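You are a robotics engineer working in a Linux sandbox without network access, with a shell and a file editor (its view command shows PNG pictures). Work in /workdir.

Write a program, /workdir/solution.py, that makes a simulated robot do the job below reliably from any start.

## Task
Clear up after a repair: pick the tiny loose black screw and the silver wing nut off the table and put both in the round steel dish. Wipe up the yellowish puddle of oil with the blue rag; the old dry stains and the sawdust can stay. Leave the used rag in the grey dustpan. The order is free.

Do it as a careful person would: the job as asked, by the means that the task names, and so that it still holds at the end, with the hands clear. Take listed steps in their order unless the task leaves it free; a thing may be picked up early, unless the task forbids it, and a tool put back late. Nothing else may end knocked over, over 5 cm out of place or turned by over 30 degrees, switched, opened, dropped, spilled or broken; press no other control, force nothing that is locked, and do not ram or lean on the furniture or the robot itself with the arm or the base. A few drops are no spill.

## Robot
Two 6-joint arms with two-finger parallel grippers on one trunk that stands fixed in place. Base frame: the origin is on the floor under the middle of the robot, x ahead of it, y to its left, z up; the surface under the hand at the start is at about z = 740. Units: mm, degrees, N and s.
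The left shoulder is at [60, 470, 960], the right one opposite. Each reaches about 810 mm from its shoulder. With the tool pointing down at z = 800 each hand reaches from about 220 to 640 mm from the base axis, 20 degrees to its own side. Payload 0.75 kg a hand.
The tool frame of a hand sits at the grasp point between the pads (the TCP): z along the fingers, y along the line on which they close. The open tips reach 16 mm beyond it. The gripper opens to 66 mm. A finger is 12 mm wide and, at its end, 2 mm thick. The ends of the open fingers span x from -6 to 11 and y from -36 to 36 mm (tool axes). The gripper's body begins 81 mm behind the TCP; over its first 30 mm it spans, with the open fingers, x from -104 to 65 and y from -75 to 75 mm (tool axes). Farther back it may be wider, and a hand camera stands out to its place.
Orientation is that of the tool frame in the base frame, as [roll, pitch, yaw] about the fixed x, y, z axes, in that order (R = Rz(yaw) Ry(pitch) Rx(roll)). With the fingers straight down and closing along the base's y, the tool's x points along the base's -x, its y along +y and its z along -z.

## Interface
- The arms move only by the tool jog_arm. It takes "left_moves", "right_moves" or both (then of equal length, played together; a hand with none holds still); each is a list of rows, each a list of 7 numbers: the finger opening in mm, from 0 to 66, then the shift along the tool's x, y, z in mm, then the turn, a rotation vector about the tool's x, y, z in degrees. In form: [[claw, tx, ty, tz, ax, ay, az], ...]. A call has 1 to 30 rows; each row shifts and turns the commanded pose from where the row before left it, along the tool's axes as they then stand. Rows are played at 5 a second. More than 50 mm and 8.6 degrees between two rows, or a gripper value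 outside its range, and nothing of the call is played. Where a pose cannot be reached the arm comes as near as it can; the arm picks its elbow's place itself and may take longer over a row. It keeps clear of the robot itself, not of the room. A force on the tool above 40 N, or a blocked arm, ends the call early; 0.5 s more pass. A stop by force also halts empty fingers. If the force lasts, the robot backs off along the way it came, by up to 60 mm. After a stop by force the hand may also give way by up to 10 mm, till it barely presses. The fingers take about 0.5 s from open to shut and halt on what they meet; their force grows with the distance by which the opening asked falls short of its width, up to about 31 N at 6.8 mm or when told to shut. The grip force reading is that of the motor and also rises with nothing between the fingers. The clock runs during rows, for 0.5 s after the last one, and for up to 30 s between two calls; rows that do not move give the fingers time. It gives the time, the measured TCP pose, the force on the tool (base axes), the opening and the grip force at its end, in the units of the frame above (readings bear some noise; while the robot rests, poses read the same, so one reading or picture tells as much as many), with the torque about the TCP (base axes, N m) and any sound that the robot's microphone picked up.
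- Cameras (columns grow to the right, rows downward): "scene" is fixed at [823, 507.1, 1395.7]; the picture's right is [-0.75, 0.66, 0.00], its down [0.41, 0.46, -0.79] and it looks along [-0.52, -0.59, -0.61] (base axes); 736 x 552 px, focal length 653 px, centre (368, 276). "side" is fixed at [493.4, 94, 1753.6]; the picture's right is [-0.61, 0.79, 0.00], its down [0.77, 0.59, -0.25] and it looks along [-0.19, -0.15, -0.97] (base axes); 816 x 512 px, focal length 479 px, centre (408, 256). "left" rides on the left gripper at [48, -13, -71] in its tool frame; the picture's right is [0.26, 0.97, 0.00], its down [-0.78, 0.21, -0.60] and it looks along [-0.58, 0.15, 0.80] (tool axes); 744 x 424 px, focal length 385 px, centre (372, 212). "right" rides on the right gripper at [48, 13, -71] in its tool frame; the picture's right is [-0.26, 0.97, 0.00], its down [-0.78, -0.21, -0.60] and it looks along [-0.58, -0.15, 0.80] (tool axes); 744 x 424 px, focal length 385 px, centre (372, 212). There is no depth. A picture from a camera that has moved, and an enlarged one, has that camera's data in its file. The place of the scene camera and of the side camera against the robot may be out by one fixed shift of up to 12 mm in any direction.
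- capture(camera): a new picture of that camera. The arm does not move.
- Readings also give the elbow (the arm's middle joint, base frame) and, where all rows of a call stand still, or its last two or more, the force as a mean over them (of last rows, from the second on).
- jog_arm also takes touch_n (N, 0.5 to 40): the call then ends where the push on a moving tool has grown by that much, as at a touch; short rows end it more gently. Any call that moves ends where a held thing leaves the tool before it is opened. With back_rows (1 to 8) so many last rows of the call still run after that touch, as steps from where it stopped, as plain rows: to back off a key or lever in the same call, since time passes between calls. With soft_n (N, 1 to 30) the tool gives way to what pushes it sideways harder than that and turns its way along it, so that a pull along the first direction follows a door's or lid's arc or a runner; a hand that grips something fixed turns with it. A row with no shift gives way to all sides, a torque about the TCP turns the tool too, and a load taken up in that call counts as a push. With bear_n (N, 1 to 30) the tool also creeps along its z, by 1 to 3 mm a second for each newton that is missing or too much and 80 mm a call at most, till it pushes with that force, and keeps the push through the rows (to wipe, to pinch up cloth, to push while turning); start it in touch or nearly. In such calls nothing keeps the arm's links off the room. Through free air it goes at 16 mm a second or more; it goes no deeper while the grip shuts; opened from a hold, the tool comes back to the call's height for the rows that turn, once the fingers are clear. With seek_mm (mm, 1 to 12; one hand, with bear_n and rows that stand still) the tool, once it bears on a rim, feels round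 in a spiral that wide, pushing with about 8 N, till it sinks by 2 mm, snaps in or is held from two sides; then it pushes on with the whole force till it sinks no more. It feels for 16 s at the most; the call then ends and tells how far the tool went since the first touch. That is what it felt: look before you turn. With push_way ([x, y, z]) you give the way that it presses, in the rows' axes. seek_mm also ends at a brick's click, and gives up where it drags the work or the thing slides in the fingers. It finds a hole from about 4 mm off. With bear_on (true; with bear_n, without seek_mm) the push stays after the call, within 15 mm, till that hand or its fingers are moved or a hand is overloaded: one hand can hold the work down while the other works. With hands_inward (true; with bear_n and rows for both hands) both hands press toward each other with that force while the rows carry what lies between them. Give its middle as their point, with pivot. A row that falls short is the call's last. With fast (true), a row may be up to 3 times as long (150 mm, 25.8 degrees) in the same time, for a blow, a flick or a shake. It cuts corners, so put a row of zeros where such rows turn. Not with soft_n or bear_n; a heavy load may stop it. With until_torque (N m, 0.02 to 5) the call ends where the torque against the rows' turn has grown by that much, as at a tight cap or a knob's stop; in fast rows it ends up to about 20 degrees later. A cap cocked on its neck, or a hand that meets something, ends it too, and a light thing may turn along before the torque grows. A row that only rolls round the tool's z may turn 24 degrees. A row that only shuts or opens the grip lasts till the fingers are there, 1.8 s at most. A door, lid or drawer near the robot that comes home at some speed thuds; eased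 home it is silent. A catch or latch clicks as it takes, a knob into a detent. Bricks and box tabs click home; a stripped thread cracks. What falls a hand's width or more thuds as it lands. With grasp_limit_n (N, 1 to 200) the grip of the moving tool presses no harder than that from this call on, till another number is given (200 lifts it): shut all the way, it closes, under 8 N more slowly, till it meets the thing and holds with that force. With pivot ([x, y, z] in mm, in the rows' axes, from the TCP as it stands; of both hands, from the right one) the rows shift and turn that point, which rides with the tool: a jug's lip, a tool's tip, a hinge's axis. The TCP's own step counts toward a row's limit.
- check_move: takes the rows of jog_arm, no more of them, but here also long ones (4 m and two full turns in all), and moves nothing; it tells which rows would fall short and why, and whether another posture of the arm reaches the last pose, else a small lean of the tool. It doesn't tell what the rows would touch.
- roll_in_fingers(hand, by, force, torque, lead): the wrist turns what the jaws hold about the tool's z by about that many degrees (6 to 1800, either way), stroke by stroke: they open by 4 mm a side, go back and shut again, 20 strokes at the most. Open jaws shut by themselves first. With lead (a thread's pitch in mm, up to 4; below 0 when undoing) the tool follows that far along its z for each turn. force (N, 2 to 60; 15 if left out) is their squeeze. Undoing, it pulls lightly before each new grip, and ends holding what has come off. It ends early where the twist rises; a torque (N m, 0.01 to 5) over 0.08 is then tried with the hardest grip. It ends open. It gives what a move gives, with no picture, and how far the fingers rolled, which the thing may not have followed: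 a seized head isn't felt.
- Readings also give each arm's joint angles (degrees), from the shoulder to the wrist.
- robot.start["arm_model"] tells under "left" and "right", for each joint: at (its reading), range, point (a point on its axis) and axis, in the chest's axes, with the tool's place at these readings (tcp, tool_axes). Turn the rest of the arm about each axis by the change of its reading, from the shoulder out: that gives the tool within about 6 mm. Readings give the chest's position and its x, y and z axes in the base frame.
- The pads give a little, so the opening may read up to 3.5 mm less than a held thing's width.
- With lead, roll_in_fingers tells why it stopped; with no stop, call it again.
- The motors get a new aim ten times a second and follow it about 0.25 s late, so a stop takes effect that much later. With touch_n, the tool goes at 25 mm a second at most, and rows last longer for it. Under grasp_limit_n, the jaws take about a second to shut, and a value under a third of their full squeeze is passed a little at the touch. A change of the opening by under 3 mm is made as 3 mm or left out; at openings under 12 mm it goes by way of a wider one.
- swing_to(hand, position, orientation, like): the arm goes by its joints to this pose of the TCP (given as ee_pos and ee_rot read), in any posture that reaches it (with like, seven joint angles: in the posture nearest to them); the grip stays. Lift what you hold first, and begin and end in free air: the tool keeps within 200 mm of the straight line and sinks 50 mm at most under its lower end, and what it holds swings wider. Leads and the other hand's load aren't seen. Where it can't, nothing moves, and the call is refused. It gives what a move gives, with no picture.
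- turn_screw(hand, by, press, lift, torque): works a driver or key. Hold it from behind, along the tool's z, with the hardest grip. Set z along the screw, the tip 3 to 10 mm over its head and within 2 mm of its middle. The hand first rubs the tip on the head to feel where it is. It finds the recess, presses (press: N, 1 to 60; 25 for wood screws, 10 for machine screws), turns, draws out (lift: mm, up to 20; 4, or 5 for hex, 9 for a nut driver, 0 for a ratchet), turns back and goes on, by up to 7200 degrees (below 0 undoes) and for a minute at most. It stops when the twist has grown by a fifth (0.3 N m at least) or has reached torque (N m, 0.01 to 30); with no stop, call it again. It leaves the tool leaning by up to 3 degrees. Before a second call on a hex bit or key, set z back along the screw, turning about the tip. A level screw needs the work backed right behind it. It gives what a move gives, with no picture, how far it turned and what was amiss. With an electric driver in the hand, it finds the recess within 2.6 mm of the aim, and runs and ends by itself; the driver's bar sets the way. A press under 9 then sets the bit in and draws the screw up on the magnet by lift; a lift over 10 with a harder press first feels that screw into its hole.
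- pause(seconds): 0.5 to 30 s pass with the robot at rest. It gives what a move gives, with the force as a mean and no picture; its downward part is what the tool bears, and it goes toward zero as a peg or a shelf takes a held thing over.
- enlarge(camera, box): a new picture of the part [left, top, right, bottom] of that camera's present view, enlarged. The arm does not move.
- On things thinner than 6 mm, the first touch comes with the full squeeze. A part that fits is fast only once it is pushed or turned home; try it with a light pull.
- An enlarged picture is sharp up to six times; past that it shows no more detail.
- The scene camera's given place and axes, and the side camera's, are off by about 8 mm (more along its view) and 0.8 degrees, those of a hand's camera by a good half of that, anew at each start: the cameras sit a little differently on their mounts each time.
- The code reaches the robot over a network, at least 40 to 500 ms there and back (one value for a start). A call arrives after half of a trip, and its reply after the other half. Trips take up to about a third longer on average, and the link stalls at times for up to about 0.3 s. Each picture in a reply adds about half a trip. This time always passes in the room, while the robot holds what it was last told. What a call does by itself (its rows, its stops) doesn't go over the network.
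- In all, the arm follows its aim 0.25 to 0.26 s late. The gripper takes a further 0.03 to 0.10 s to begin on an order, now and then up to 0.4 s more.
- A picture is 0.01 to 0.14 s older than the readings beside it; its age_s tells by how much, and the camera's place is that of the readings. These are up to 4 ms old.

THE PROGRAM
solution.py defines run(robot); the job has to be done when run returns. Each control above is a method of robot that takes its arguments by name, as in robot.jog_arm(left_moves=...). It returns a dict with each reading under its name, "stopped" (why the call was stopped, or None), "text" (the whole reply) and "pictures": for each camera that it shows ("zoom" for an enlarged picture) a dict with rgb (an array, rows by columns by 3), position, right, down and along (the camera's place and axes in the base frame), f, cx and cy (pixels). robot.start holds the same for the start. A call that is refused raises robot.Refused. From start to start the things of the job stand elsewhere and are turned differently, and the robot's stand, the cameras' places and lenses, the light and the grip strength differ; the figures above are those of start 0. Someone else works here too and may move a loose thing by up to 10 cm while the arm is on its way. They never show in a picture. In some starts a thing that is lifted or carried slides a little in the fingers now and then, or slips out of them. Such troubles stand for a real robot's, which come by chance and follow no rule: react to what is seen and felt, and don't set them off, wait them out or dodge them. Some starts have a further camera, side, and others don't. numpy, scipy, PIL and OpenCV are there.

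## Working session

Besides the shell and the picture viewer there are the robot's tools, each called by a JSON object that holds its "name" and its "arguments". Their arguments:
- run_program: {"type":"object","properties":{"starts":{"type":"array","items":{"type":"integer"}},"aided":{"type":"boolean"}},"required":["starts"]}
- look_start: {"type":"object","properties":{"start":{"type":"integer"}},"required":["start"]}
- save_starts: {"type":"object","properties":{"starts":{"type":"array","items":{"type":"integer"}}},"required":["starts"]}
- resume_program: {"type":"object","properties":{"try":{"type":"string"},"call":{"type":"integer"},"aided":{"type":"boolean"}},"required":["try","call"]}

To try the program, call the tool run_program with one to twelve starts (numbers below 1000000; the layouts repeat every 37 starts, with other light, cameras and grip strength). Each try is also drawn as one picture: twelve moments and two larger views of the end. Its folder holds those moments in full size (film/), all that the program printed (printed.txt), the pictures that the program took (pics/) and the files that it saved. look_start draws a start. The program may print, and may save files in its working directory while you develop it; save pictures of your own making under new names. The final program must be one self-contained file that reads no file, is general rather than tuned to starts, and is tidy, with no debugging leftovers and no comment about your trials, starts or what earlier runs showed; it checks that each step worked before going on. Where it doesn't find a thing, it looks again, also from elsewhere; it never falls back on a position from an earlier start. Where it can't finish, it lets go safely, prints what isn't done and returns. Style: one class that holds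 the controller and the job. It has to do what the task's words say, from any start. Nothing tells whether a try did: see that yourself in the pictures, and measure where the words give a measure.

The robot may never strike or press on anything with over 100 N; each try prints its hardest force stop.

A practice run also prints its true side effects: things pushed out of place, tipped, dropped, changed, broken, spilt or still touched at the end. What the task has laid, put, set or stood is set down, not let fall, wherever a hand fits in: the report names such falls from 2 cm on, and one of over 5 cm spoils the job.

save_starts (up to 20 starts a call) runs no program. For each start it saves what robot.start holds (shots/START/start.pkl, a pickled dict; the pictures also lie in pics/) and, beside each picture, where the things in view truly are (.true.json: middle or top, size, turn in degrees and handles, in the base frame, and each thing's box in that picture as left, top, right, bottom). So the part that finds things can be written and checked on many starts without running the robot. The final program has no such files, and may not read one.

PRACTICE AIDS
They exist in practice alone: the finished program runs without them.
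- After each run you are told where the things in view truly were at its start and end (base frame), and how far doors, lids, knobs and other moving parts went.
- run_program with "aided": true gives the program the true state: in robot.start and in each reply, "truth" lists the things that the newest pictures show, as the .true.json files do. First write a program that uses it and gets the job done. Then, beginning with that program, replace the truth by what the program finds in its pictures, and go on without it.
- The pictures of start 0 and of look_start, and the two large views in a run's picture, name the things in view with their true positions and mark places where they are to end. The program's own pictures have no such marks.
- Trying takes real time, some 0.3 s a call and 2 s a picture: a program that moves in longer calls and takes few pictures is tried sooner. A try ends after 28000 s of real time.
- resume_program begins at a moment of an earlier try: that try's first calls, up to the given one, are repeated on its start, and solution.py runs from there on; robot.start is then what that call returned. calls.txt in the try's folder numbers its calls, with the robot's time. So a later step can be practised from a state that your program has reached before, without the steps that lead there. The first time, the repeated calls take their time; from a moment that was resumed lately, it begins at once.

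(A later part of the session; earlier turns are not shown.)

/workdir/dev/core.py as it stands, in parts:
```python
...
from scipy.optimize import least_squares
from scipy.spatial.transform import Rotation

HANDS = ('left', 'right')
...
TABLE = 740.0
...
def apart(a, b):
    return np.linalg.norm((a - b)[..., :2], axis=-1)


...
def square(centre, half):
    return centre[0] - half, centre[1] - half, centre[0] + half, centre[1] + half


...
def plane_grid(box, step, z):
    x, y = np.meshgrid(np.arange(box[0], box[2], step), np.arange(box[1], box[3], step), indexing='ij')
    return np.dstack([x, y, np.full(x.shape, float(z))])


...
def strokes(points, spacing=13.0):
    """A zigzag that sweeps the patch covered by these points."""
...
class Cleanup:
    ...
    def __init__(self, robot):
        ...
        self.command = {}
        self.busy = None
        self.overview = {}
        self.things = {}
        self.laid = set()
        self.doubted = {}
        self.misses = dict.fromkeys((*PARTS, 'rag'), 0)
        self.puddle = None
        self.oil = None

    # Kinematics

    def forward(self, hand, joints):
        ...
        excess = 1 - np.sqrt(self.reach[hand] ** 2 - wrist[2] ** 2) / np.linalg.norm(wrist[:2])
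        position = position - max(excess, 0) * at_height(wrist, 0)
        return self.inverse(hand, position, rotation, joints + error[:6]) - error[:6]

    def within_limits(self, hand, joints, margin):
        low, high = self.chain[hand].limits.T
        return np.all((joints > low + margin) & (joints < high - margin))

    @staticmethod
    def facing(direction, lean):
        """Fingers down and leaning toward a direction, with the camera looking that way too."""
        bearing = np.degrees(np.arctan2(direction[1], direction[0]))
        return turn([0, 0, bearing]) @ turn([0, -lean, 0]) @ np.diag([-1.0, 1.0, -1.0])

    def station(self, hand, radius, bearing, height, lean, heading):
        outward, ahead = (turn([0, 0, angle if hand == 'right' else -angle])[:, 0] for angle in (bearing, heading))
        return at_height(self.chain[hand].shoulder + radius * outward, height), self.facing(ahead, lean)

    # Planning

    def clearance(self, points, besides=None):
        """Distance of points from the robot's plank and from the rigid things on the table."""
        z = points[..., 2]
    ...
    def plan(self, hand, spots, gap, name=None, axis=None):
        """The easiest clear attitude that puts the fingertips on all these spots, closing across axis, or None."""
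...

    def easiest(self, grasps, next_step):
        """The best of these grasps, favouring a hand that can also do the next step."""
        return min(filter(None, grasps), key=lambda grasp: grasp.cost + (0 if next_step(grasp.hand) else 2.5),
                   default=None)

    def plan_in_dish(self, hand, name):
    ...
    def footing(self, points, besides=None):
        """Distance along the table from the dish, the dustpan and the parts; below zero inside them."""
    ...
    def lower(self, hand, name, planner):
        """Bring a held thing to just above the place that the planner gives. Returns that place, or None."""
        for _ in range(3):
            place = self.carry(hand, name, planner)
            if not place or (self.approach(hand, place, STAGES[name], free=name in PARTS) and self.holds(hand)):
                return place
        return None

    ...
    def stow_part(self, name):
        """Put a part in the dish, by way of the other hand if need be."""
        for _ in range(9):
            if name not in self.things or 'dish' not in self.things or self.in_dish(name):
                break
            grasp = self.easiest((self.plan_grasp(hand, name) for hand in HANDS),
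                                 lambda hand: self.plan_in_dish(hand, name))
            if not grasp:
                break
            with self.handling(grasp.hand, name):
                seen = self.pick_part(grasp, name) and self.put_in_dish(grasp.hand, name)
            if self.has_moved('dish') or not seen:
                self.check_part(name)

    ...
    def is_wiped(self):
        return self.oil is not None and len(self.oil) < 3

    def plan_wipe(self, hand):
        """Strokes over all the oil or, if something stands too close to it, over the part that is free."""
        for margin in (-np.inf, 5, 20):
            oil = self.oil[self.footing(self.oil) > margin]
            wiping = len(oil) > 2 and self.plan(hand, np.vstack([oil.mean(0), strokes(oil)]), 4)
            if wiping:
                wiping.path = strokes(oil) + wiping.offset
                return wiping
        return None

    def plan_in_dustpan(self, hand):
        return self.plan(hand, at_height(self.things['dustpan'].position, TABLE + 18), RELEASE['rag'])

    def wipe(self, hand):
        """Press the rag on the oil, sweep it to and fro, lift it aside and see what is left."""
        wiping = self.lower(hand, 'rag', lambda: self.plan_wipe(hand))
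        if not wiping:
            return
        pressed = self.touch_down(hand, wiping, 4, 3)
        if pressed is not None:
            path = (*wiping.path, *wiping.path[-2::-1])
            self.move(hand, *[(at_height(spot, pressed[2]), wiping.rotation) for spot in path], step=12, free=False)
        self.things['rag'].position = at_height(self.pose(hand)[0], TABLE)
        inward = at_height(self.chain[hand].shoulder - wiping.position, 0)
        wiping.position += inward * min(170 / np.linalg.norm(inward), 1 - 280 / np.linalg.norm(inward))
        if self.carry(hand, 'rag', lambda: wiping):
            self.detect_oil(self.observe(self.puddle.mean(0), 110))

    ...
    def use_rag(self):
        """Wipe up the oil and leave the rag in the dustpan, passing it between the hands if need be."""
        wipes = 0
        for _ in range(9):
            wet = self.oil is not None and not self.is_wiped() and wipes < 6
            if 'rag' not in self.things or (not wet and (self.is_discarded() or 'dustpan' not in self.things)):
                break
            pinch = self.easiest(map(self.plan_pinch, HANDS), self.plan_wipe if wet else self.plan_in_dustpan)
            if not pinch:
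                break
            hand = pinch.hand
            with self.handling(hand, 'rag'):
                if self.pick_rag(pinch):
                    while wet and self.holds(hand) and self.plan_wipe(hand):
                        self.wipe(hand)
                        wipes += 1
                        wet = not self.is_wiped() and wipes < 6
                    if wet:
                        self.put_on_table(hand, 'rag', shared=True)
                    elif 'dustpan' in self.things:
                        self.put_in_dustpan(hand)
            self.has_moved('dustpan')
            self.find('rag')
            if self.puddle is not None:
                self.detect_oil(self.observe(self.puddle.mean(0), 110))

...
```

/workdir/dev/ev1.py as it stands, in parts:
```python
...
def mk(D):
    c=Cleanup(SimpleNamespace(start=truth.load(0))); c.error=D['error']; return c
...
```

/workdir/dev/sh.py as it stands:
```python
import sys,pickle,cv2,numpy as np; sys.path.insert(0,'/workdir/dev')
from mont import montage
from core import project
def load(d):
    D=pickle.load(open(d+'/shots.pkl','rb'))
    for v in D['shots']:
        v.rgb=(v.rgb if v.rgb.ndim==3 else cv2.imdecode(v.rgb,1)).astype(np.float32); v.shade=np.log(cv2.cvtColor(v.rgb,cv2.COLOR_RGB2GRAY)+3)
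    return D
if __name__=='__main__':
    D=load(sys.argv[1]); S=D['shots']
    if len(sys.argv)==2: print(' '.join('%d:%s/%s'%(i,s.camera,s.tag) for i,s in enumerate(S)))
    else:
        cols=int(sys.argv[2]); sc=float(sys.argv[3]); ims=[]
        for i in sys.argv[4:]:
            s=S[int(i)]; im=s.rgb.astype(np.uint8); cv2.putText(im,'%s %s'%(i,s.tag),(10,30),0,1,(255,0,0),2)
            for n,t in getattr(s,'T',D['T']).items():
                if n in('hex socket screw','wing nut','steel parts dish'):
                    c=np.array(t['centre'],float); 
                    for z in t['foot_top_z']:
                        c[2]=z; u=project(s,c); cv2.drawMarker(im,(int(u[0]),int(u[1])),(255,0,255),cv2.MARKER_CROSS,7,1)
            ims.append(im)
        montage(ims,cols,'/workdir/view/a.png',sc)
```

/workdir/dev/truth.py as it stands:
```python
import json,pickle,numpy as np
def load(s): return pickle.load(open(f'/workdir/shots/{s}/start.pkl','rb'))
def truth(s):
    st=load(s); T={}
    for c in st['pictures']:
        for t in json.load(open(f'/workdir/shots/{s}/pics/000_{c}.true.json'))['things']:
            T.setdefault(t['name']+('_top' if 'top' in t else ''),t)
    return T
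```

{"name": "resume_program", "arguments": {"try": "024_start289622", "call": 171, "aided": true}}

```text
start 289622: the program ran to its end; ended at 2617 s after 2605 calls; force stops 0; side effects: none; picture: runs/025_start289622/film.png
truly, at the start (base frame, mm): hex socket screw middle [418.0, -169.0, 748.0], turned 120.0 degrees; steel parts dish middle [527.0, 18.0, 761.0], turned -5.0 degrees; wing nut middle [529.0, -108.0, 750.0], turned -59.0 degrees; shop rag middle [647.0, 237.0, 751.0], its own corners [[675.0, 264.0, 741.0], [747.0, 204.0, 741.0], [656.0, 128.0, 765.0], [530.0, 280.0, 741.0]], 54% lying open; dustpan top [329.0, 361.0, 745.0], turned -88.0 degrees; dustpan middle [328.0, 399.0, 772.0], turned -88.0 degrees; lid middle [600.0, 470.0, 899.0], turned -90.0 degrees; paint tin middle [600.0, 470.0, 818.0], turned -90.0 degrees
truly, at the end (base frame, mm): hex socket screw middle [433.0, 2.0, 758.0], turned 163.0 degrees; steel parts dish middle [448.0, 1.0, 761.0], turned 1.0 degrees; wing nut middle [470.0, -12.0, 764.0], turned -125.0 degrees; shop rag middle [284.0, 5.0, 753.0], its own corners [[270.0, 26.0, 741.0], [318.0, -53.0, 742.0], [231.0, 33.0, 747.0], [249.0, 39.0, 742.0]], 21% lying open; dustpan top [329.0, 361.0, 745.0], turned -88.0 degrees; lid middle [600.0, 470.0, 899.0], turned -90.0 degrees; dustpan middle [328.0, 399.0, 772.0], turned -88.0 degrees; paint tin middle [600.0, 470.0, 818.0], turned -90.0 degrees
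truly, parts that move: multimeter dial turns from -60 (shut) to 60 (open) degrees: -60 at the start, -60 to -60 on the way, -60 at the end; degreaser bottle trigger turns from 0 (shut) to 20 (open) degrees: -0 at the start, -0 to -0 on the way, -0 at the end
['arm_model', 'chest axes', 'chest position', 'clock', 'left_contact_force', 'left_ee_pos', 'left_ee_rot', 'left_elbow', 'left_finger_gap', 'left_ft_torque', 'left_gripper_force', 'left_joint angles', 'pictures', "right joints allow a turn about the tool's z of", 'right_contact_force', 'right_ee_pos', 'right_ee_rot', 'right_elbow', 'right_finger_gap', 'right_ft_torque', 'right_gripper_force', 'right_joint angles', 'stopped', 'text', 'truth']
Not done: the oil is not wiped up; the rag is not in the dustpan.
```

```bash
cd /workdir; d=$(ls -d runs/025*); grep -v "^   ex\|^   fit\|park" $d/log.txt | cut -c1-170 | tail -60
```

```text
2333.8 left -> [279.   3. 766.] err [-0.3  2.1 -1.3] lean 0 F [-7.4, 15.3, 5.5] gap 7.0 
2340.5 left touch [279.   3. 756.]: 5.2/8N 4.9/10N xy [ 1.  -0.9] F [-5.8, 14.8, 9.6] 
2342.7 left grip 50 -> 49.7/0.1 [279.9   1.6 761.6]
2344.2 left -> [280.   2. 792.] err [ 1.4 -2.7  2.5] lean 0 F [-2.1, 3.4, -8.4] gap 49.7 
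2344.2 > set_down ['left', 'rag']
2355.1 > find ['rag']
   rag v1274.. (array([282.,   0., 750.]), 9900, 0.0) [284.   3. 753.]
   oil v1278.. (15, array([383.,  -2., 740.]))
2363.2 > pick_rag []
2371.8 left -> [279.  -2. 820.] err [-0.5  1.2 -1.2] lean 0 F [2.2, -4.9, 4.9] gap 49.7 
2377.5 left -> [279.  -2. 783.] err [-0.5  1.8 -0.4] lean 0 F [2.5, -5.2, 5.9] gap 49.7 
2383.7 left -> [279.  -2. 766.] err [ 2.3 -3.6  3.9] lean 1 F [-5.7, 12.9, 4.5] gap 49.7 
2387.2 left touch [279.  -2. 758.]: 7.8/5N 5.4/4N 4.3/6N 3.6/8N xy [ 2.7 -4.9] F [-5.5, 13.3, 7.7] 
2393.1 left grip 0 -> 6.0/12.8 [283.2  -9.4 761.6]
2395.3 > set_down ['left', 'rag']
2412.9 left -> [279.   3. 806.] err [-0.4  1.5 -0.4] lean 0 F [2.6, -4.9, 5.4] gap 5.2 
2419.1 left -> [279.   3. 766.] err [-1.7  0.1  0.8] lean 0 F [2.2, -4.3, 5.4] gap 5.2 
2424.8 left touch [279.   3. 756.]: 6.0/8N xy [-1.8  0.1] F [0.4, 0.7, 7.6] 
2427.2 left grip 50 -> 49.9/0.0 [277.    3.5 761.8]
2428.7 left -> [277.   3. 792.] err [1.  0.1 0.1] lean 0 F [-0.9, 3.1, -9.8] gap 50.2 
2428.7 > set_down ['left', 'rag']
2439.7 > find ['rag']
   rag v1323.. (array([279.,   8., 750.]), 9747, 0.0) [280.  12. 753.]
   oil v1327.. (14, array([384.,  -2., 740.]))
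2447.8 > pick_rag []
2456.2 left -> [276.   9. 820.] err [-0.2  0.3 -1.6] lean 0 F [2.3, -5.9, 5.7] gap 49.9 
2461.8 left -> [276.   9. 783.] err [-0.6  0.3 -2.8] lean 0 F [1.4, -2.9, 5.4] gap 49.9 
2467.9 left -> [276.   9. 766.] err [-0.8  1.2 -3.2] lean 0 F [-1.0, -0.6, 5.2] gap 49.9 
2469.7 left touch [276.   9. 758.]: 3.0/7N 2.8/10N xy [ 0.5 -0. ] F [1.5, -4.6, 9.8] 
2471.8 left grip 0 -> 7.0/16.9 [279.9   9.2 760.5]
2473.9 > set_down ['left', 'rag']
2491.3 left -> [279.   3. 806.] err [ 1.1  1.4 -2.4] lean 0 F [1.1, -3.6, 4.9] gap 6.5 
2497.4 left -> [279.   3. 766.] err [ 0.  -0.1 -0.5] lean 0 F [2.8, -4.9, 6.3] gap 6.5 
2503.1 left touch [279.   3. 756.]: 4.9/9N xy [-0.9  0.1] F [-1.8, 4.5, 9.1] 
2505.5 left grip 50 -> 49.7/0.1 [277.8   2.8 761.8]
2507.0 left -> [278.   3. 792.] err [-0.5 -1.   1.3] lean 0 F [-1.7, 4.5, -9.3] gap 49.7 
2507.0 > set_down ['left', 'rag']
2517.9 > find ['rag']
   rag v1372.. (array([280.,   2., 750.]), 9702, 0.0) [282.   5. 753.]
   oil v1376.. (14, array([384.,  -2., 740.]))
2526.0 > pick_rag []
2534.4 left -> [274.  -1. 820.] err [0.7 0.4 0.8] lean 0 F [1.3, -5.7, 5.8] gap 49.7 
2540.1 left -> [274.  -1. 783.] err [-0.6 -0.2  0.8] lean 0 F [1.9, -6.6, 5.1] gap 49.7 
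2546.2 left -> [274.  -1. 766.] err [-0.8  0.7  0.8] lean 0 F [2.6, -2.2, 6.3] gap 49.7 
2548.9 left touch [274.  -1. 758.]: 4.0/7N 3.6/9N 3.4/10N xy [-0.7 -0.1] F [-1.6, 4.7, 10.0] 
2554.8 left grip 0 -> 7.0/13.2 [274.8  -2.1 761.5]
2556.9 > set_down ['left', 'rag']
2574.0 left -> [279.   3. 806.] err [-1.6  2.3 -2.1] lean 0 F [2.1, -4.9, 4.6] gap 4.9 
2580.2 left -> [279.   3. 766.] err [-0.9 -0.5  0.3] lean 0 F [-8.3, 18.8, 6.7] gap 4.9 
2586.7 left touch [279.   3. 756.]: 7.1/8N 6.1/10N xy [-0.1 -3.2] F [-8.9, 18.4, 9.6] 
2589.2 left grip 50 -> 49.9/0.0 [278.8  -0.9 763.2]
2590.7 left -> [279.  -1. 793.] err [-0.7 -2.4  2.1] lean 0 F [0.9, 0.6, -9.1] gap 50.2 
2590.7 > set_down ['left', 'rag']
2601.8 > find ['rag']
   rag v1421.. (array([284.,   4., 750.]), 9153, 0.0) [284.   5. 753.]
   oil v1425.. (14, array([384.,  -2., 740.]))
2610.0 > review []
2613.3 > find ['wing nut']
2613.3 > find ['screw']
cpu 207 mem 1070
```

```bash
cd /workdir && grep -n "wipe\|oil\|MOVED" runs/025*/log.txt | head -8; rm -f runs/025*/shots.pkl; python - <<'EOF'
p='/workdir/dev/core.py'; s=open(p).read()
def rep(a,b):
    global s
    assert s.count(a)==1,(a,s.count(a)); s=s.replace(a,b)
rep("from scipy.spatial.transform","from scipy.spatial import KDTree\nfrom scipy.spatial.transform")
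a=s.index('''        """Strokes over all the oil or'''); b=s.index("    def plan_in_dustpan")
s=s[:a]+'''        """Strokes over the oil or, where something stands too close, as near to it as the hand gets."""
        table = plane_grid(square(self.oil.mean(0), 120), 2.0, TABLE).reshape(-1, 3)
        for margin in (-np.inf, -8, 0, 10, 20):
            free = table[self.footing(table) > margin]
            path = strokes(free[KDTree(free).query(self.oil)[1]])
            wiping = self.plan(hand, np.vstack([path[:2].mean(0), path]) if margin > -np.inf else np.vstack([self.oil.mean(0), path]), 4)
            if wiping:
                wiping.path = path + wiping.offset
                return wiping
        return None

'''+s[b:]
rep('''            path = strokes(free[KDTree(free).query(self.oil)[1]])
            wiping = self.plan(hand, np.vstack([path[:2].mean(0), path]) if margin > -np.inf else np.vstack([self.oil.mean(0), path]), 4)
            if wiping:
                wiping.path = path + wiping.offset
''','''            patch = free[KDTree(free).query(self.oil)[1]]
            wiping = self.plan(hand, np.vstack([patch.mean(0), strokes(patch)]), 4)
            if wiping:
                wiping.path = strokes(patch) + wiping.offset
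''')
rep('''    def easiest(self, grasps, next_step):
        """The best of these grasps, favouring a hand that can also do the next step."""
        return min(filter(None, grasps), key=lambda grasp: grasp.cost + (0 if next_step(grasp.hand) else 2.5),
                   default=None)
''','''    @staticmethod
    def easiest(grasps, next_step):
        """The best of these grasps, favouring a hand that can also do the next step; None if neither can."""
        able = [hand for hand in HANDS if next_step(hand)]
        return min((grasp for grasp in grasps if grasp and able),
                   key=lambda grasp: grasp.cost + (0 if grasp.hand in able else 2.5), default=None)
''')
rep('''        self.oil = None

''','''        self.oil = None
        self.wipes = 0

''')
rep('''    def plan_wipe(self, hand):
''','''    def worth_wiping(self):
        return self.oil is not None and not self.is_wiped() and self.wipes < 7 and any(map(self.plan_wipe, HANDS))

    def plan_wipe(self, hand):
''')
rep('''        wiping = self.lower(hand, 'rag', lambda: self.plan_wipe(hand))
''','''        self.wipes += 1
        wiping = self.lower(hand, 'rag', lambda: self.plan_wipe(hand))
''')
rep('''        wipes = 0
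        for _ in range(9):
            wet = self.oil is not None and not self.is_wiped() and wipes < 6
''','''        for _ in range(6):
            wet = self.worth_wiping()
''')
rep('''                        wipes += 1
                        wet = not self.is_wiped() and wipes < 6
''','''                        wet = self.worth_wiping()
''')
rep('''        for _ in range(9):
            if name not in self.things or 'dish' ''','''        for _ in range(6):
            if name not in self.things or 'dish' ''')
open(p,'w').write(s)
EOF
awk 'length>120' dev/core.py
export OMP_NUM_THREADS=1 OPENBLAS_NUM_THREADS=1; cat > dev/t_w.py <<'EOF'
import sys,pickle,time; sys.path.insert(0,'/workdir/dev')
from ev1 import *
D=pickle.load(open('runs/024_start289622/shots.pkl','rb')); c=mk(D)
for dx in (445,460,480,420,527):
  c.things['dish']=SimpleNamespace(position=np.array([dx,3,740.]))
  for nm,oil in (('all',D['puddle']),('rest',D['puddle'][(apart(D['puddle'],np.array([384,-2,740]))<4.5)])):
    c.oil=oil
    for h in HANDS:
        t=time.time(); w=c.plan_wipe(h)
        print(dx,nm,h,w and ('lean %.0f'%np.degrees(np.arccos(-w.rotation[2,2])),'cost %.1f'%w.cost,'foot',c.footing(w.path-w.offset).min().round(0),c.footing(w.position-w.offset).round(0)),'%.1fs'%(time.time()-t))
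EOF
python dev/t_w.py
```

```text
18:   oil v0.. (513, array([360.,  -1., 740.]))
25:329.8 > wipe ['left']
30:   oil v59.. (146, array([376.,  30., 740.]))
31:386.4 > wipe ['left']
36:   oil v92.. (14, array([383.,  -2., 740.]))
47:   oil v127.. (12, array([384.,  -2., 740.]))
64:   oil v176.. (14, array([384.,  -2., 740.]))
81:   oil v225.. (14, array([384.,  -2., 740.]))
445 all left ('lean 48', 'cost 6.6', 'foot', np.float64(2.0), np.float64(4.0)) 0.6s
445 all right ('lean 39', 'cost 5.5', 'foot', np.float64(2.0), np.float64(4.0)) 0.7s
445 rest left ('lean 30', 'cost 5.1', 'foot', np.float64(0.0), np.float64(0.0)) 0.3s
445 rest right ('lean 30', 'cost 5.2', 'foot', np.float64(0.0), np.float64(0.0)) 0.3s
460 all left ('lean 33', 'cost 10.2', 'foot', np.float64(-4.0), np.float64(15.0)) 0.5s
460 all right ('lean 30', 'cost 7.5', 'foot', np.float64(-4.0), np.float64(15.0)) 0.6s
460 rest left ('lean 30', 'cost 4.0', 'foot', np.float64(3.0), np.float64(2.0)) 0.3s
460 rest right ('lean 30', 'cost 4.1', 'foot', np.float64(3.0), np.float64(2.0)) 0.3s
480 all left ('lean 33', 'cost 3.9', 'foot', np.float64(9.0), np.float64(34.0)) 0.2s
480 all right ('lean 21', 'cost 2.3', 'foot', np.float64(9.0), np.float64(34.0)) 0.2s
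480 rest left ('lean 18', 'cost 2.0', 'foot', np.float64(13.0), np.float64(21.0)) 0.1s
480 rest right ('lean 18', 'cost 2.0', 'foot', np.float64(13.0), np.float64(21.0)) 0.1s
420 all left ('lean 36', 'cost 5.6', 'foot', np.float64(15.0), np.float64(3.0)) 0.5s
420 all right ('lean 33', 'cost 4.3', 'foot', np.float64(15.0), np.float64(3.0)) 0.7s
420 rest left ('lean 27', 'cost 6.0', 'foot', np.float64(-47.0), np.float64(-39.0)) 0.1s
420 rest right ('lean 12', 'cost 6.2', 'foot', np.float64(-47.0), np.float64(-39.0)) 0.1s
527 all left ('lean 15', 'cost 1.4', 'foot', np.float64(53.0), np.float64(81.0)) 0.2s
527 all right ('lean 12', 'cost 1.2', 'foot', np.float64(53.0), np.float64(81.0)) 0.2s
527 rest left ('lean 6', 'cost 0.5', 'foot', np.float64(60.0), np.float64(68.0)) 0.1s
527 rest right ('lean 6', 'cost 0.5', 'foot', np.float64(60.0), np.float64(68.0)) 0.1s
```

```bash
cd /workdir; ls; ls dev; wc -l dev/core.py; cat dev/build.sh; ls runs | tail -20
```

```text
__pycache__
dev
pics
runs
shots
solution.py
start0
view
__pycache__
an.py
an1.py
an2.py
an3.py
an4.py
an5.py
an6.py
an7.py
an8.py
build.sh
core.py
core_v1.py
core_v2.py
core_v3.py
core_v4.py
cov.py
ctl.py
devcls.py
env.py
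ev1.py
ev2.py
ev3.py
ex2.py
ex3.py
ex4.py
exp_grip.py
exp_resume.py
exp_touch.py
feas.py
kin.py
lg.sh
m1.py
m2.py
m3.py
m4.py
mont.py
noside.py
oil.py
oil2.py
pickstarts.py
sc.py
sh.py
show.py
slip.py
t_lean.py
t_plank.py
t_survey.py
t_w.py
tail_collect.py
truth.py
tstat.py
tstat2.py
1213 dev/core.py
#!/bin/sh
cd /workdir; cat "$@" > solution.py
021_start875508
022_start163986
022_start581704
022_start661
022_start893420
023_start104020
023_start163986
023_start287270
023_start581704
023_start661
023_start893420
024_start104020
024_start163986
024_start287270
024_start289622
024_start449652
024_start481316
024_start581704
024_start893420
025_start289622
```

```bash
cd /workdir; sed -n 1,420p dev/core.py
```

```text
"""Clear up after a repair: screw and wing nut into the dish, oil wiped up, rag into the dustpan."""
from contextlib import contextmanager, suppress
from types import SimpleNamespace

import cv2
import numpy as np
from scipy import ndimage
from scipy.optimize import least_squares
from scipy.spatial import KDTree
from scipy.spatial.transform import Rotation

HANDS = ('left', 'right')
PARTS = ('wing nut', 'screw')
VESSELS = ('dish', 'dustpan')
THINGS = (*VESSELS, *PARTS, 'rag')
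JOINTS = [0, 1, 3, 4, 5, 6]
UP = np.array([0.0, 0.0, 1.0])

# Robot, in mm and degrees.
TIP = 16.0
PAD_MIDDLE = np.array([-3.0, 0.0, 11.2])
WRIST = 200.0
REACH, EASY_REACH = 584.0, 555.0
OPEN = 66.0
PLANK_FRONT, PLANK_TOP = 176.0, 838.0
# Hand stations: distance from the shoulder, its bearing toward the middle, height, lean and its bearing.
PARK = (250, 0, 1080, 0, 0)
SURVEY = ((230, 20, 1080, -8, 20), (250, 45, 1100, -15, 45), (400, 58, 970, -5, 58), (500, 42, 960, 8, 42),
          (430, 55, 1000, 20, 10), (250, 0, 1080, 24, 58))
SEARCH = ((300, 0, 1050, -20, 0), (300, 60, 1000, -20, 60), (490, 62, 960, -15, 62), (430, 25, 1000, 10, 25))

# Bench, in mm.
TABLE = 740.0
BENCH = (170.0, -480.0, 790.0, 560.0)
FREE_TABLE = (280.0, -400.0, 521.0, 161.0)
DISH_FLOOR, DISH_RIM = TABLE + 14, TABLE + 42
CRUISE = TABLE + 215
# For each thing that is carried: the hand's height on the way, its stops on the way down, the opening that lets go.
CARRY = {'wing nut': DISH_RIM + 30, 'screw': DISH_RIM + 30, 'rag': TABLE + 260}
STAGES = {'wing nut': (10,), 'screw': (10,), 'rag': (110, 50, 10)}
RELEASE = {'wing nut': 24, 'screw': 20, 'rag': 50}


# Geometry

def turn(vector):
    return cv2.Rodrigues(np.radians(np.asarray(vector, float)))[0]


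def turn_between(a, b):
    return Rotation.from_matrix(a.T @ b).as_rotvec(degrees=True)


def apart(a, b):
    return np.linalg.norm((a - b)[..., :2], axis=-1)


def at_height(point, z):
    return np.array([point[0], point[1], z], float)


def square(centre, half):
    return centre[0] - half, centre[1] - half, centre[0] + half, centre[1] + half


def lattice(centre, span, count):
    axes = [c + np.linspace(-span, span, count) for c in centre]
    return np.stack(np.meshgrid(*axes, indexing='ij'), -1).reshape(-1, len(axes))


def plane_grid(box, step, z):
    x, y = np.meshgrid(np.arange(box[0], box[2], step), np.arange(box[1], box[3], step), indexing='ij')
    return np.dstack([x, y, np.full(x.shape, float(z))])


def ring(radius, z):
    angles = np.radians(np.arange(0, 360, 15))
    return np.c_[radius * np.cos(angles), radius * np.sin(angles), np.full(len(angles), z)]


def finger_points(gap, lengths):
    """Corners of both fingers at these distances behind their tips (tool frame)."""
    return np.array([[x * (5 + 0.21 * back), side * (gap / 2 + thick * (1.5 + 0.41 * back)), TIP - back]
                     for back in lengths for side in (-1, 1) for x in (-1, 1) for thick in (0, 1)])


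def hand_points(hand, gap):
    """Points on the fingers, their rail, the camera and the housing (tool frame)."""
    side = 1 if hand == 'right' else -1
    return np.vstack([finger_points(gap, range(0, 80, 11)),
                      [[x, y, -81] for x in (-25, 0, 25) for y in np.linspace(-75, 75, 11)],
                      [[x, side * y, z] for x, z in ((40, -76), (57, -64), (66, -82)) for y in (1, 14, 27)],
                      [[x, y, -81] for x in (-45, -65, -85, -104) for y in (-24, 0, 24)]])


def finger_edges(gap):
    """Points on the outline of the fingers as a hand camera sees it, each with a step to the outside."""
    inner = gap / 2 + 0.3
    edges = (([5.05, inner + 1.46, TIP], [9.7, inner + 10.5, -6], [0.7, 0.7, 0]),
             ([5.05, inner, TIP], [-5.05, inner, TIP], [0, -1, 0]),
             ([-5.05, inner, TIP], [-7.5, inner, -6], [-0.7, -0.7, 0]))
    points = np.vstack([np.linspace(a, b, 10)[1:-1] for a, b, _ in edges])
    outward = np.repeat([out for _, _, out in edges], 8, axis=0)
    return np.vstack([points, points * [1, -1, 1]]), np.vstack([outward, outward * [1, -1, 1]])


# Shapes of the rigid things: convex pieces for each way of lying. Fingers close along a part's y.

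def lying(pieces, tip_over, middle):
    rotation = turn(tip_over)
    pieces = [(piece - middle * UP) @ rotation.T for piece in pieces]
    return [piece - min(p[:, 2].min() for p in pieces) * UP for piece in pieces]


def make_shapes():
    screw = [np.r_[ring(4.25, 10), ring(4.25, 15)], np.r_[ring(2.5, 0), ring(2.5, 10)]]
    blade = (ring(1, 0)[:, [0, 2, 1]] * [8.7, 0, 3.5]) @ turn([0, -46, 0]).T + [11.9, 0, 11.4]
    wing = np.r_[blade + [0, 1.2, 0], blade - [0, 1.2, 0]]
    nut = [np.r_[ring(8.1, 0), ring(5.7, 7.7)], wing, wing * [-1, 1, 1]]
    dish = [ring(74, 41), np.r_[ring(74, 41), ring(62, 7)]]
    dustpan = [np.array(piece, float) for piece in (
        [(88, -120, 2), (133, -121, 0), (133, 121, 0), (88, 120, 2)],
        [(-85, -122, 51), (-85, 122, 51), (-85, 122, 0), (-85, -122, 0)],
        [(-85, -122, 51), (-10, -122, 42), (133, -122, 3), (-85, -122, 0)],
        [(-85, 122, 51), (-10, 122, 42), (133, 122, 3), (-85, 122, 0)],
        [(-85, -12, 38), (-206, -12, 52), (-206, 12, 52), (-85, 12, 38)])]

    def shape(size, step, dark, yaw_step, sure, *rests):
        lies = [[SimpleNamespace(pieces=pieces, yaw=yaw, round=not turns) for yaw in range(0, max(turns, 1), yaw_step)]
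                for pieces, turns in rests]
        return SimpleNamespace(size=size, step=step, dark=dark, yaw_step=yaw_step, sure=sure, lies=lies)

    return {
        'screw': shape(16, 1.2, 2, 20, 0.4, (screw, 0), (lying(screw, [180, 0, 0], 11), 0),
                       (lying(screw, [0, 80, 0], 11), 360)),
        'wing nut': shape(30, 1.2, 0, 12, 0.34, (nut + [ring(5.7, 7.7), ring(3.85, 7.7)], 180),
                          (lying(nut, [108, 0, 0], 4), 360)),
        'dish': shape(110, 3.5, 0, 1, 0.33, (dish, 0)),
        'dustpan': shape(240, 8.0, 1, 6, 0.3, (dustpan, 360)),
    }


SHAPES = make_shapes()


# Pictures

def project(view, points):
    d = (points - view.position) @ view.axes.T
    return np.where(d[..., 2:] > 10, view.f * d[..., :2] / np.maximum(d[..., 2:], 10) + view.centre, -1e4)


def on_plane(view, pixels, z):
    d = view.axes[2] + (pixels - view.centre) / view.f @ view.axes[:2]
    return view.position + d * (z - view.position[2]) / d[..., 2:]


def sample(image, pixels, outside=0.0):
    return cv2.remap(image, (pixels - 0.5).astype(np.float32), None, cv2.INTER_LINEAR, borderValue=(outside,) * 4)


def blur(image, sigma):
    return cv2.GaussianBlur(image, (0, 0), sigma)


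def grain(view, grid):
    """The fine speckle of the bare table seen from above, and where it is bare."""
    shade = sample(view.shade, project(view, grid))
    smooth = blur(shade, 1.0)
    fine = smooth - blur(shade, 3.5)
    busy = (blur(np.abs(fine), 2) > 0.022) | (smooth < np.log(60))
    bare = cv2.dilate(busy.astype(np.uint8), np.ones((5, 5))) == 0
    return np.clip(fine, -0.03, 0.03) * bare, bare


def match_grain(first, second, reach, half=20):
    """Pairs of grid cells that show the same patch of table, or None."""
    (a, bare_a), (b, bare_b) = first, second
    b = cv2.copyMakeBorder(b, reach, reach, reach, reach, cv2.BORDER_CONSTANT)
    pairs = []
    for i in range(half, a.shape[0] - half, half):
        for j in range(half, a.shape[1] - half, half):
            patch = np.s_[i - half:i + half, j - half:j + half]
            if bare_a[patch].mean() < 0.6 or bare_b[patch].mean() < 0.3:
                continue
            window = b[i - half:i + half + 2 * reach, j - half:j + half + 2 * reach]
            fit = cv2.matchTemplate(window, a[patch], cv2.TM_CCORR)
            u, v = np.unravel_index(fit.argmax(), fit.shape)
            if 0 < min(u, v) and max(u, v) < 2 * reach:
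                du, dv = (0.5 * (low - high) / (low - 2 * top + high - 1e-12)
                          for low, top, high in (fit[u - 1:u + 2, v], fit[u, v - 1:v + 2]))
                pairs.append([i, j, i + u + du - reach, j + v + dv - reach])
    if len(pairs) < 8:
        return None
    pairs = np.array(pairs, float) - 0.5
    warp, good = cv2.estimateAffine2D(pairs[:, :2].copy(), pairs[:, 2:].copy(), ransacReprojThreshold=2.0)
    if warp is None or good.sum() < 8 or np.abs(warp[:, :2] - np.eye(2)).max() > 0.2:
        return None
    return pairs[good.ravel() > 0].reshape(-1, 2, 2)


def edge_field(view, grid):
    """Edges seen from above as vectors no longer than 1: strong ones with their sense, all with doubled angle."""
    dx, dy = np.gradient(blur(sample(view.shade, project(view, grid), np.nan), 1.2))
    slope = np.nan_to_num(dx + 1j * dy)
    strength = np.abs(slope) + 1e-9
    sensed, doubled = slope / (strength + 0.12), slope ** 2 / strength / (strength + 0.025)
    return np.dstack([sensed.real, sensed.imag, doubled.real, doubled.imag]).astype(np.float32)


def outline(pieces, dark, eye, count=72):
    """Points on the pieces' outlines as cast from the eye on z = 0, their magnification, and the edges due there.

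    The first dark pieces are black, so their edges have a sense and do not show where they overlap.
    """
    starts, ends = [], []
    for piece in pieces:
        scale = eye[2] / (eye[2] - piece[:, 2:])
        cast = np.c_[eye[:2] + (piece[:, :2] - eye[:2]) * scale, scale]
        hull = cv2.convexHull(cast[:, :2].astype(np.float32), returnPoints=False).ravel()
        starts.append(cast[hull])
        ends.append(cast[np.append(hull[1:], hull[0])])
    firsts = np.cumsum([0] + [len(corners) for corners in starts])
    starts = np.vstack(starts)
    sides = np.vstack(ends) - starts
    lengths = np.hypot(sides[:, 0], sides[:, 1]) + 1e-9
    normals = np.c_[sides[:, 1], -sides[:, 0]] / lengths[:, None]
    black = np.arange(len(sides)) < firsts[dark]
    shares = lengths * np.where(black, 2.5, 1)
    run = np.cumsum(shares)
    along = (np.arange(count) + 0.5) * run[-1] / count
    i = np.searchsorted(run, along)
    points = starts[i] + sides[i] * (1 - (run[i] - along) / shares[i])[:, None]
    outside = np.maximum.reduceat(points[:, :2] @ normals.T - (starts[:, :2] * normals).sum(1), firsts[:-1], axis=1)
    shown = ~(black[i] & (outside[:, :dark] < -0.2).any(1))
    x, y = normals[i].T
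    edges = np.c_[x, y, x * x - y * y, 2 * x * y] * np.where(black[i, None], [1, 1, 0, 0], [0, 0, 1, 1])
    return points[shown, :2], points[shown, 2:], edges[shown]


def best_fit(shape, views, centre, span, step, lies):
    """The place around centre, and the lie, at which the shape's outline meets most edges.

    Its merit counts all views; its score is that of the two best, as the others may not show it.
    """
    cell = step * 0.75
    grid = plane_grid(square(centre, span * 1.2 + shape.size), cell, centre[2])
    shifts = lattice((0, 0), span, 2 * int(round(span / step)) + 1).astype(np.float32)
    scores = np.zeros((len(views), len(lies), len(shifts)), np.float32)
    for view, table in zip(views, scores):
        field = edge_field(view, grid)
        for row, lie in zip(table, lies if field.any() else ()):
            spin = turn([0, 0, lie.yaw])
            points, scale, edges = outline([piece @ spin.T for piece in lie.pieces], shape.dark, view.position - centre)
            cells = (((points + centre[:2] - grid[0, 0, :2]) / cell + 0.5).astype(np.float32)[:, ::-1]
                     + shifts[:, None, ::-1] * (scale / cell).astype(np.float32))
            row[:] = sample(field, cells).reshape(len(shifts), -1) @ edges.ravel().astype(np.float32) / len(points)
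    total = (np.maximum(scores, 0) ** 2).sum(0)
    i, j = np.unravel_index(total.argmax(), total.shape)
    lie = lies[i]
    return SimpleNamespace(pieces=lie.pieces, yaw=lie.yaw, round=lie.round, position=centre + np.append(shifts[j], 0),
                           axis=None if lie.round else turn([0, 0, lie.yaw])[:, 0],
                           merit=total[i, j], score=np.sort(scores[:, i, j])[-2:].mean())


def refine(shape, views, fit, *finenesses):
    for fineness in finenesses:
        offsets = [0] if fit.round else np.arange(-3, 4) * shape.yaw_step / (2 * fineness)
        lies = [SimpleNamespace(pieces=fit.pieces, yaw=fit.yaw + offset, round=fit.round) for offset in offsets]
        fit = best_fit(shape, views, fit.position, 3 * shape.step / fineness, shape.step / fineness, lies)
    return fit


def ranked(fits):
    return sorted(fits, key=lambda fit: -fit.merit)


def fit_shape(name, views, seeds, span):
    """The best few matches of a rigid thing within span of the seeds."""
    shape = SHAPES[name]
    fits = ranked(best_fit(shape, views, seed, span, shape.step, sum(shape.lies, [])) for seed in seeds)
    return ranked(refine(shape, views, fit, *((2, 4) if name == 'dustpan' else (2,))) for fit in fits[:4])


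def examine(name, views, place, span, like=None):
    """The best match of a part near a place, lying like an earlier match if one is given.

    Each enlarged view judges it in fine detail, with a little play for the view's own error.
    """
    shape, fits = SHAPES[name], []
    for lies in [[like]] if like else shape.lies:
        fit = refine(shape, views, best_fit(shape, views, place, span, shape.step, lies), 2)
        scores = np.sort([max(refine(shape, [view], fit, 2, 4).score, 0) for view in views])
        fit.merit, fit.score = np.sum(scores ** 2), scores[-2:].mean()
        fits.append(fit)
    return ranked(fits)[0]


def convinces(name, fit, lenient):
    """Whether a match is good enough. Where a thing is expected, or shows nowhere else, less proof will do."""
    return fit.score > SHAPES[name].sure * (0.8 if lenient else 1)


def specks(views, grid, black):
    """How much each grid cell looks like a small thing: a dark spot, or a knot of edges running in all directions."""
    total = np.zeros(grid.shape[:2])
    for view in views:
        field = edge_field(view, grid)
        if black:
            smooth = blur(field, 2)
            total += np.clip(np.gradient(smooth[..., 0], axis=0) + np.gradient(smooth[..., 1], axis=1), 0, 1) ** 2
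        else:
            field = field[..., 2:]
            total += (blur(np.linalg.norm(field, axis=2), 4) - np.linalg.norm(blur(field, 4), axis=2)) ** 2
    return total * (total == ndimage.maximum_filter(total, 13))


def colour_maps(views, grid):
    """How blue and how oil-yellow each grid cell is, averaged over the views that show it, and whether any does."""
    blue, oil, lit, clear = np.zeros((4, *grid.shape[:2]))
    for view in views:
        steep = (view.position[2] - grid[..., 2]) ** 4 / np.sum((view.position - grid) ** 2, axis=2) ** 2
        rgb = sample(blur(view.rgb, 1.0), project(view, grid))
        red, green, cold = np.moveaxis(np.log(rgb + 3) - view.white, 2, 0)
        bluish = cold - red > 0.35
        shown = (green > -1.1) | (bluish & (green > -2.2))
        table = cv2.erode((shown & ~bluish).astype(np.uint8), np.ones((3, 3))) > 0
        lit += steep * shown
        clear += table
        blue += steep * (shown & bluish & (cold > green + 0.15))
        oil += table * (red - green > -0.15) * np.clip(green - cold - 1.5 * np.maximum(red - green, 0), 0, 0.4)
    return blue / np.maximum(lit, 0.02), oil / np.maximum(clear, 1), clear > 0


def largest(mask):
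    labels, count = ndimage.label(ndimage.binary_opening(mask))
    return labels == 1 + np.bincount(labels.ravel())[1:].argmax() if count else labels > 0


def strokes(points, spacing=13.0):
    """A zigzag that sweeps the patch covered by these points."""
    middle = points.mean(0)
    axes = np.linalg.svd((points - middle)[:, :2], full_matrices=False)[2]
    along, across = ((points - middle)[:, :2] @ axes.T).T
    lanes = int(np.ptp(across) / spacing) + 1
    path = []
    for lane, offset in enumerate(across.min() + (np.arange(lanes) + 0.5) * np.ptp(across) / lanes):
        near = along[np.abs(across - offset) <= np.abs(across - offset).min() + spacing / 2]
        ends = [near.min() - 4, near.max() + 4][::1 if lane % 2 else -1]
        path += [middle + np.append(axes.T @ [end, offset], 0) for end in ends]


class Cleanup:
    """Drives both arms and all cameras, and does the job with them."""

    def __init__(self, robot):
        self.robot = robot
        self.state = robot.start
        self.fixed = [name for name in robot.start['pictures'] if name not in HANDS]
        self.chain = {}
        for hand in HANDS:
            model, chest = robot.start['arm_model'][hand], np.array(robot.start['chest position'], float)
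            axes, points = np.array(model['axis'])[JOINTS], np.array(model['point'])[JOINTS] + chest
            self.chain[hand] = SimpleNamespace(
                zero=np.array(model['at'])[JOINTS], limits=np.array(model['range'])[JOINTS],
                axes=axes / np.linalg.norm(axes, axis=1, keepdims=True), points=points, shoulder=points[1],
                tcp=np.array(model['tcp']) + chest,
                tool=Rotation.from_matrix(np.array(model['tool_axes']).T).as_matrix())
        # A hand's errors: joint offsets, shift of the arm, turn of its camera. A fixed camera's: turn, shift.
        self.error = {name: np.zeros(12 if name in HANDS else 6) for name in (*HANDS, *self.fixed)}
        self.mount = {hand: np.zeros(3) for hand in HANDS}
        self.white = {name: np.full(3, np.log(170)) for name in self.error}
        self.gap = dict.fromkeys(HANDS, OPEN)
        self.reach = dict.fromkeys(HANDS, REACH)
        self.way = {hand: np.zeros(6) for hand in HANDS}
        self.trim = {hand: np.zeros((2, 6)) for hand in HANDS}
        self.command = {}
        self.busy = None
        self.overview = {}
        self.things = {}
        self.laid = set()
        self.doubted = {}
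        self.misses = dict.fromkeys((*PARTS, 'rag'), 0)
        self.puddle = None
        self.oil = None
        self.wipes = 0

    # Kinematics

    def forward(self, hand, joints):
        chain = self.chain[hand]
        rotation, shift, axes, points = np.eye(3), np.zeros(3), [], []
        for axis, point, angle in zip(chain.axes, chain.points, joints - chain.zero):
            axes.append(rotation @ axis)
            points.append(rotation @ point + shift)
            step = turn(axis * angle)
            shift = shift + rotation @ (point - step @ point)
            rotation = rotation @ step
        position = rotation @ chain.tcp + shift
        jacobian = np.hstack([np.radians(np.cross(axes, position - np.array(points))), axes]).T
        return position, rotation @ chain.tool, jacobian

    def inverse(self, hand, position, rotation, joints):
        for _ in range(40):
            p, r, jacobian = self.forward(hand, joints)
            miss = np.r_[position - p, r @ turn_between(r, rotation)]
            if np.abs(miss).max() < 0.002:
                break
            step = np.linalg.solve(jacobian.T @ jacobian + 1e-4 * np.eye(6), jacobian.T @ miss)
            joints = joints + step / max(1, np.abs(step).max() / 15)
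        return joints

    def joints(self, hand):
        rotation = Rotation.from_euler('xyz', self.state[hand + '_ee_rot'], degrees=True).as_matrix()
        return self.inverse(hand, np.array(self.state[hand + '_ee_pos'], float), rotation,
                            np.array(self.state[hand + '_joint angles'], float)[JOINTS])

    def pose(self, hand, joints=None):
        """Where the tool really is at these joint readings."""
```

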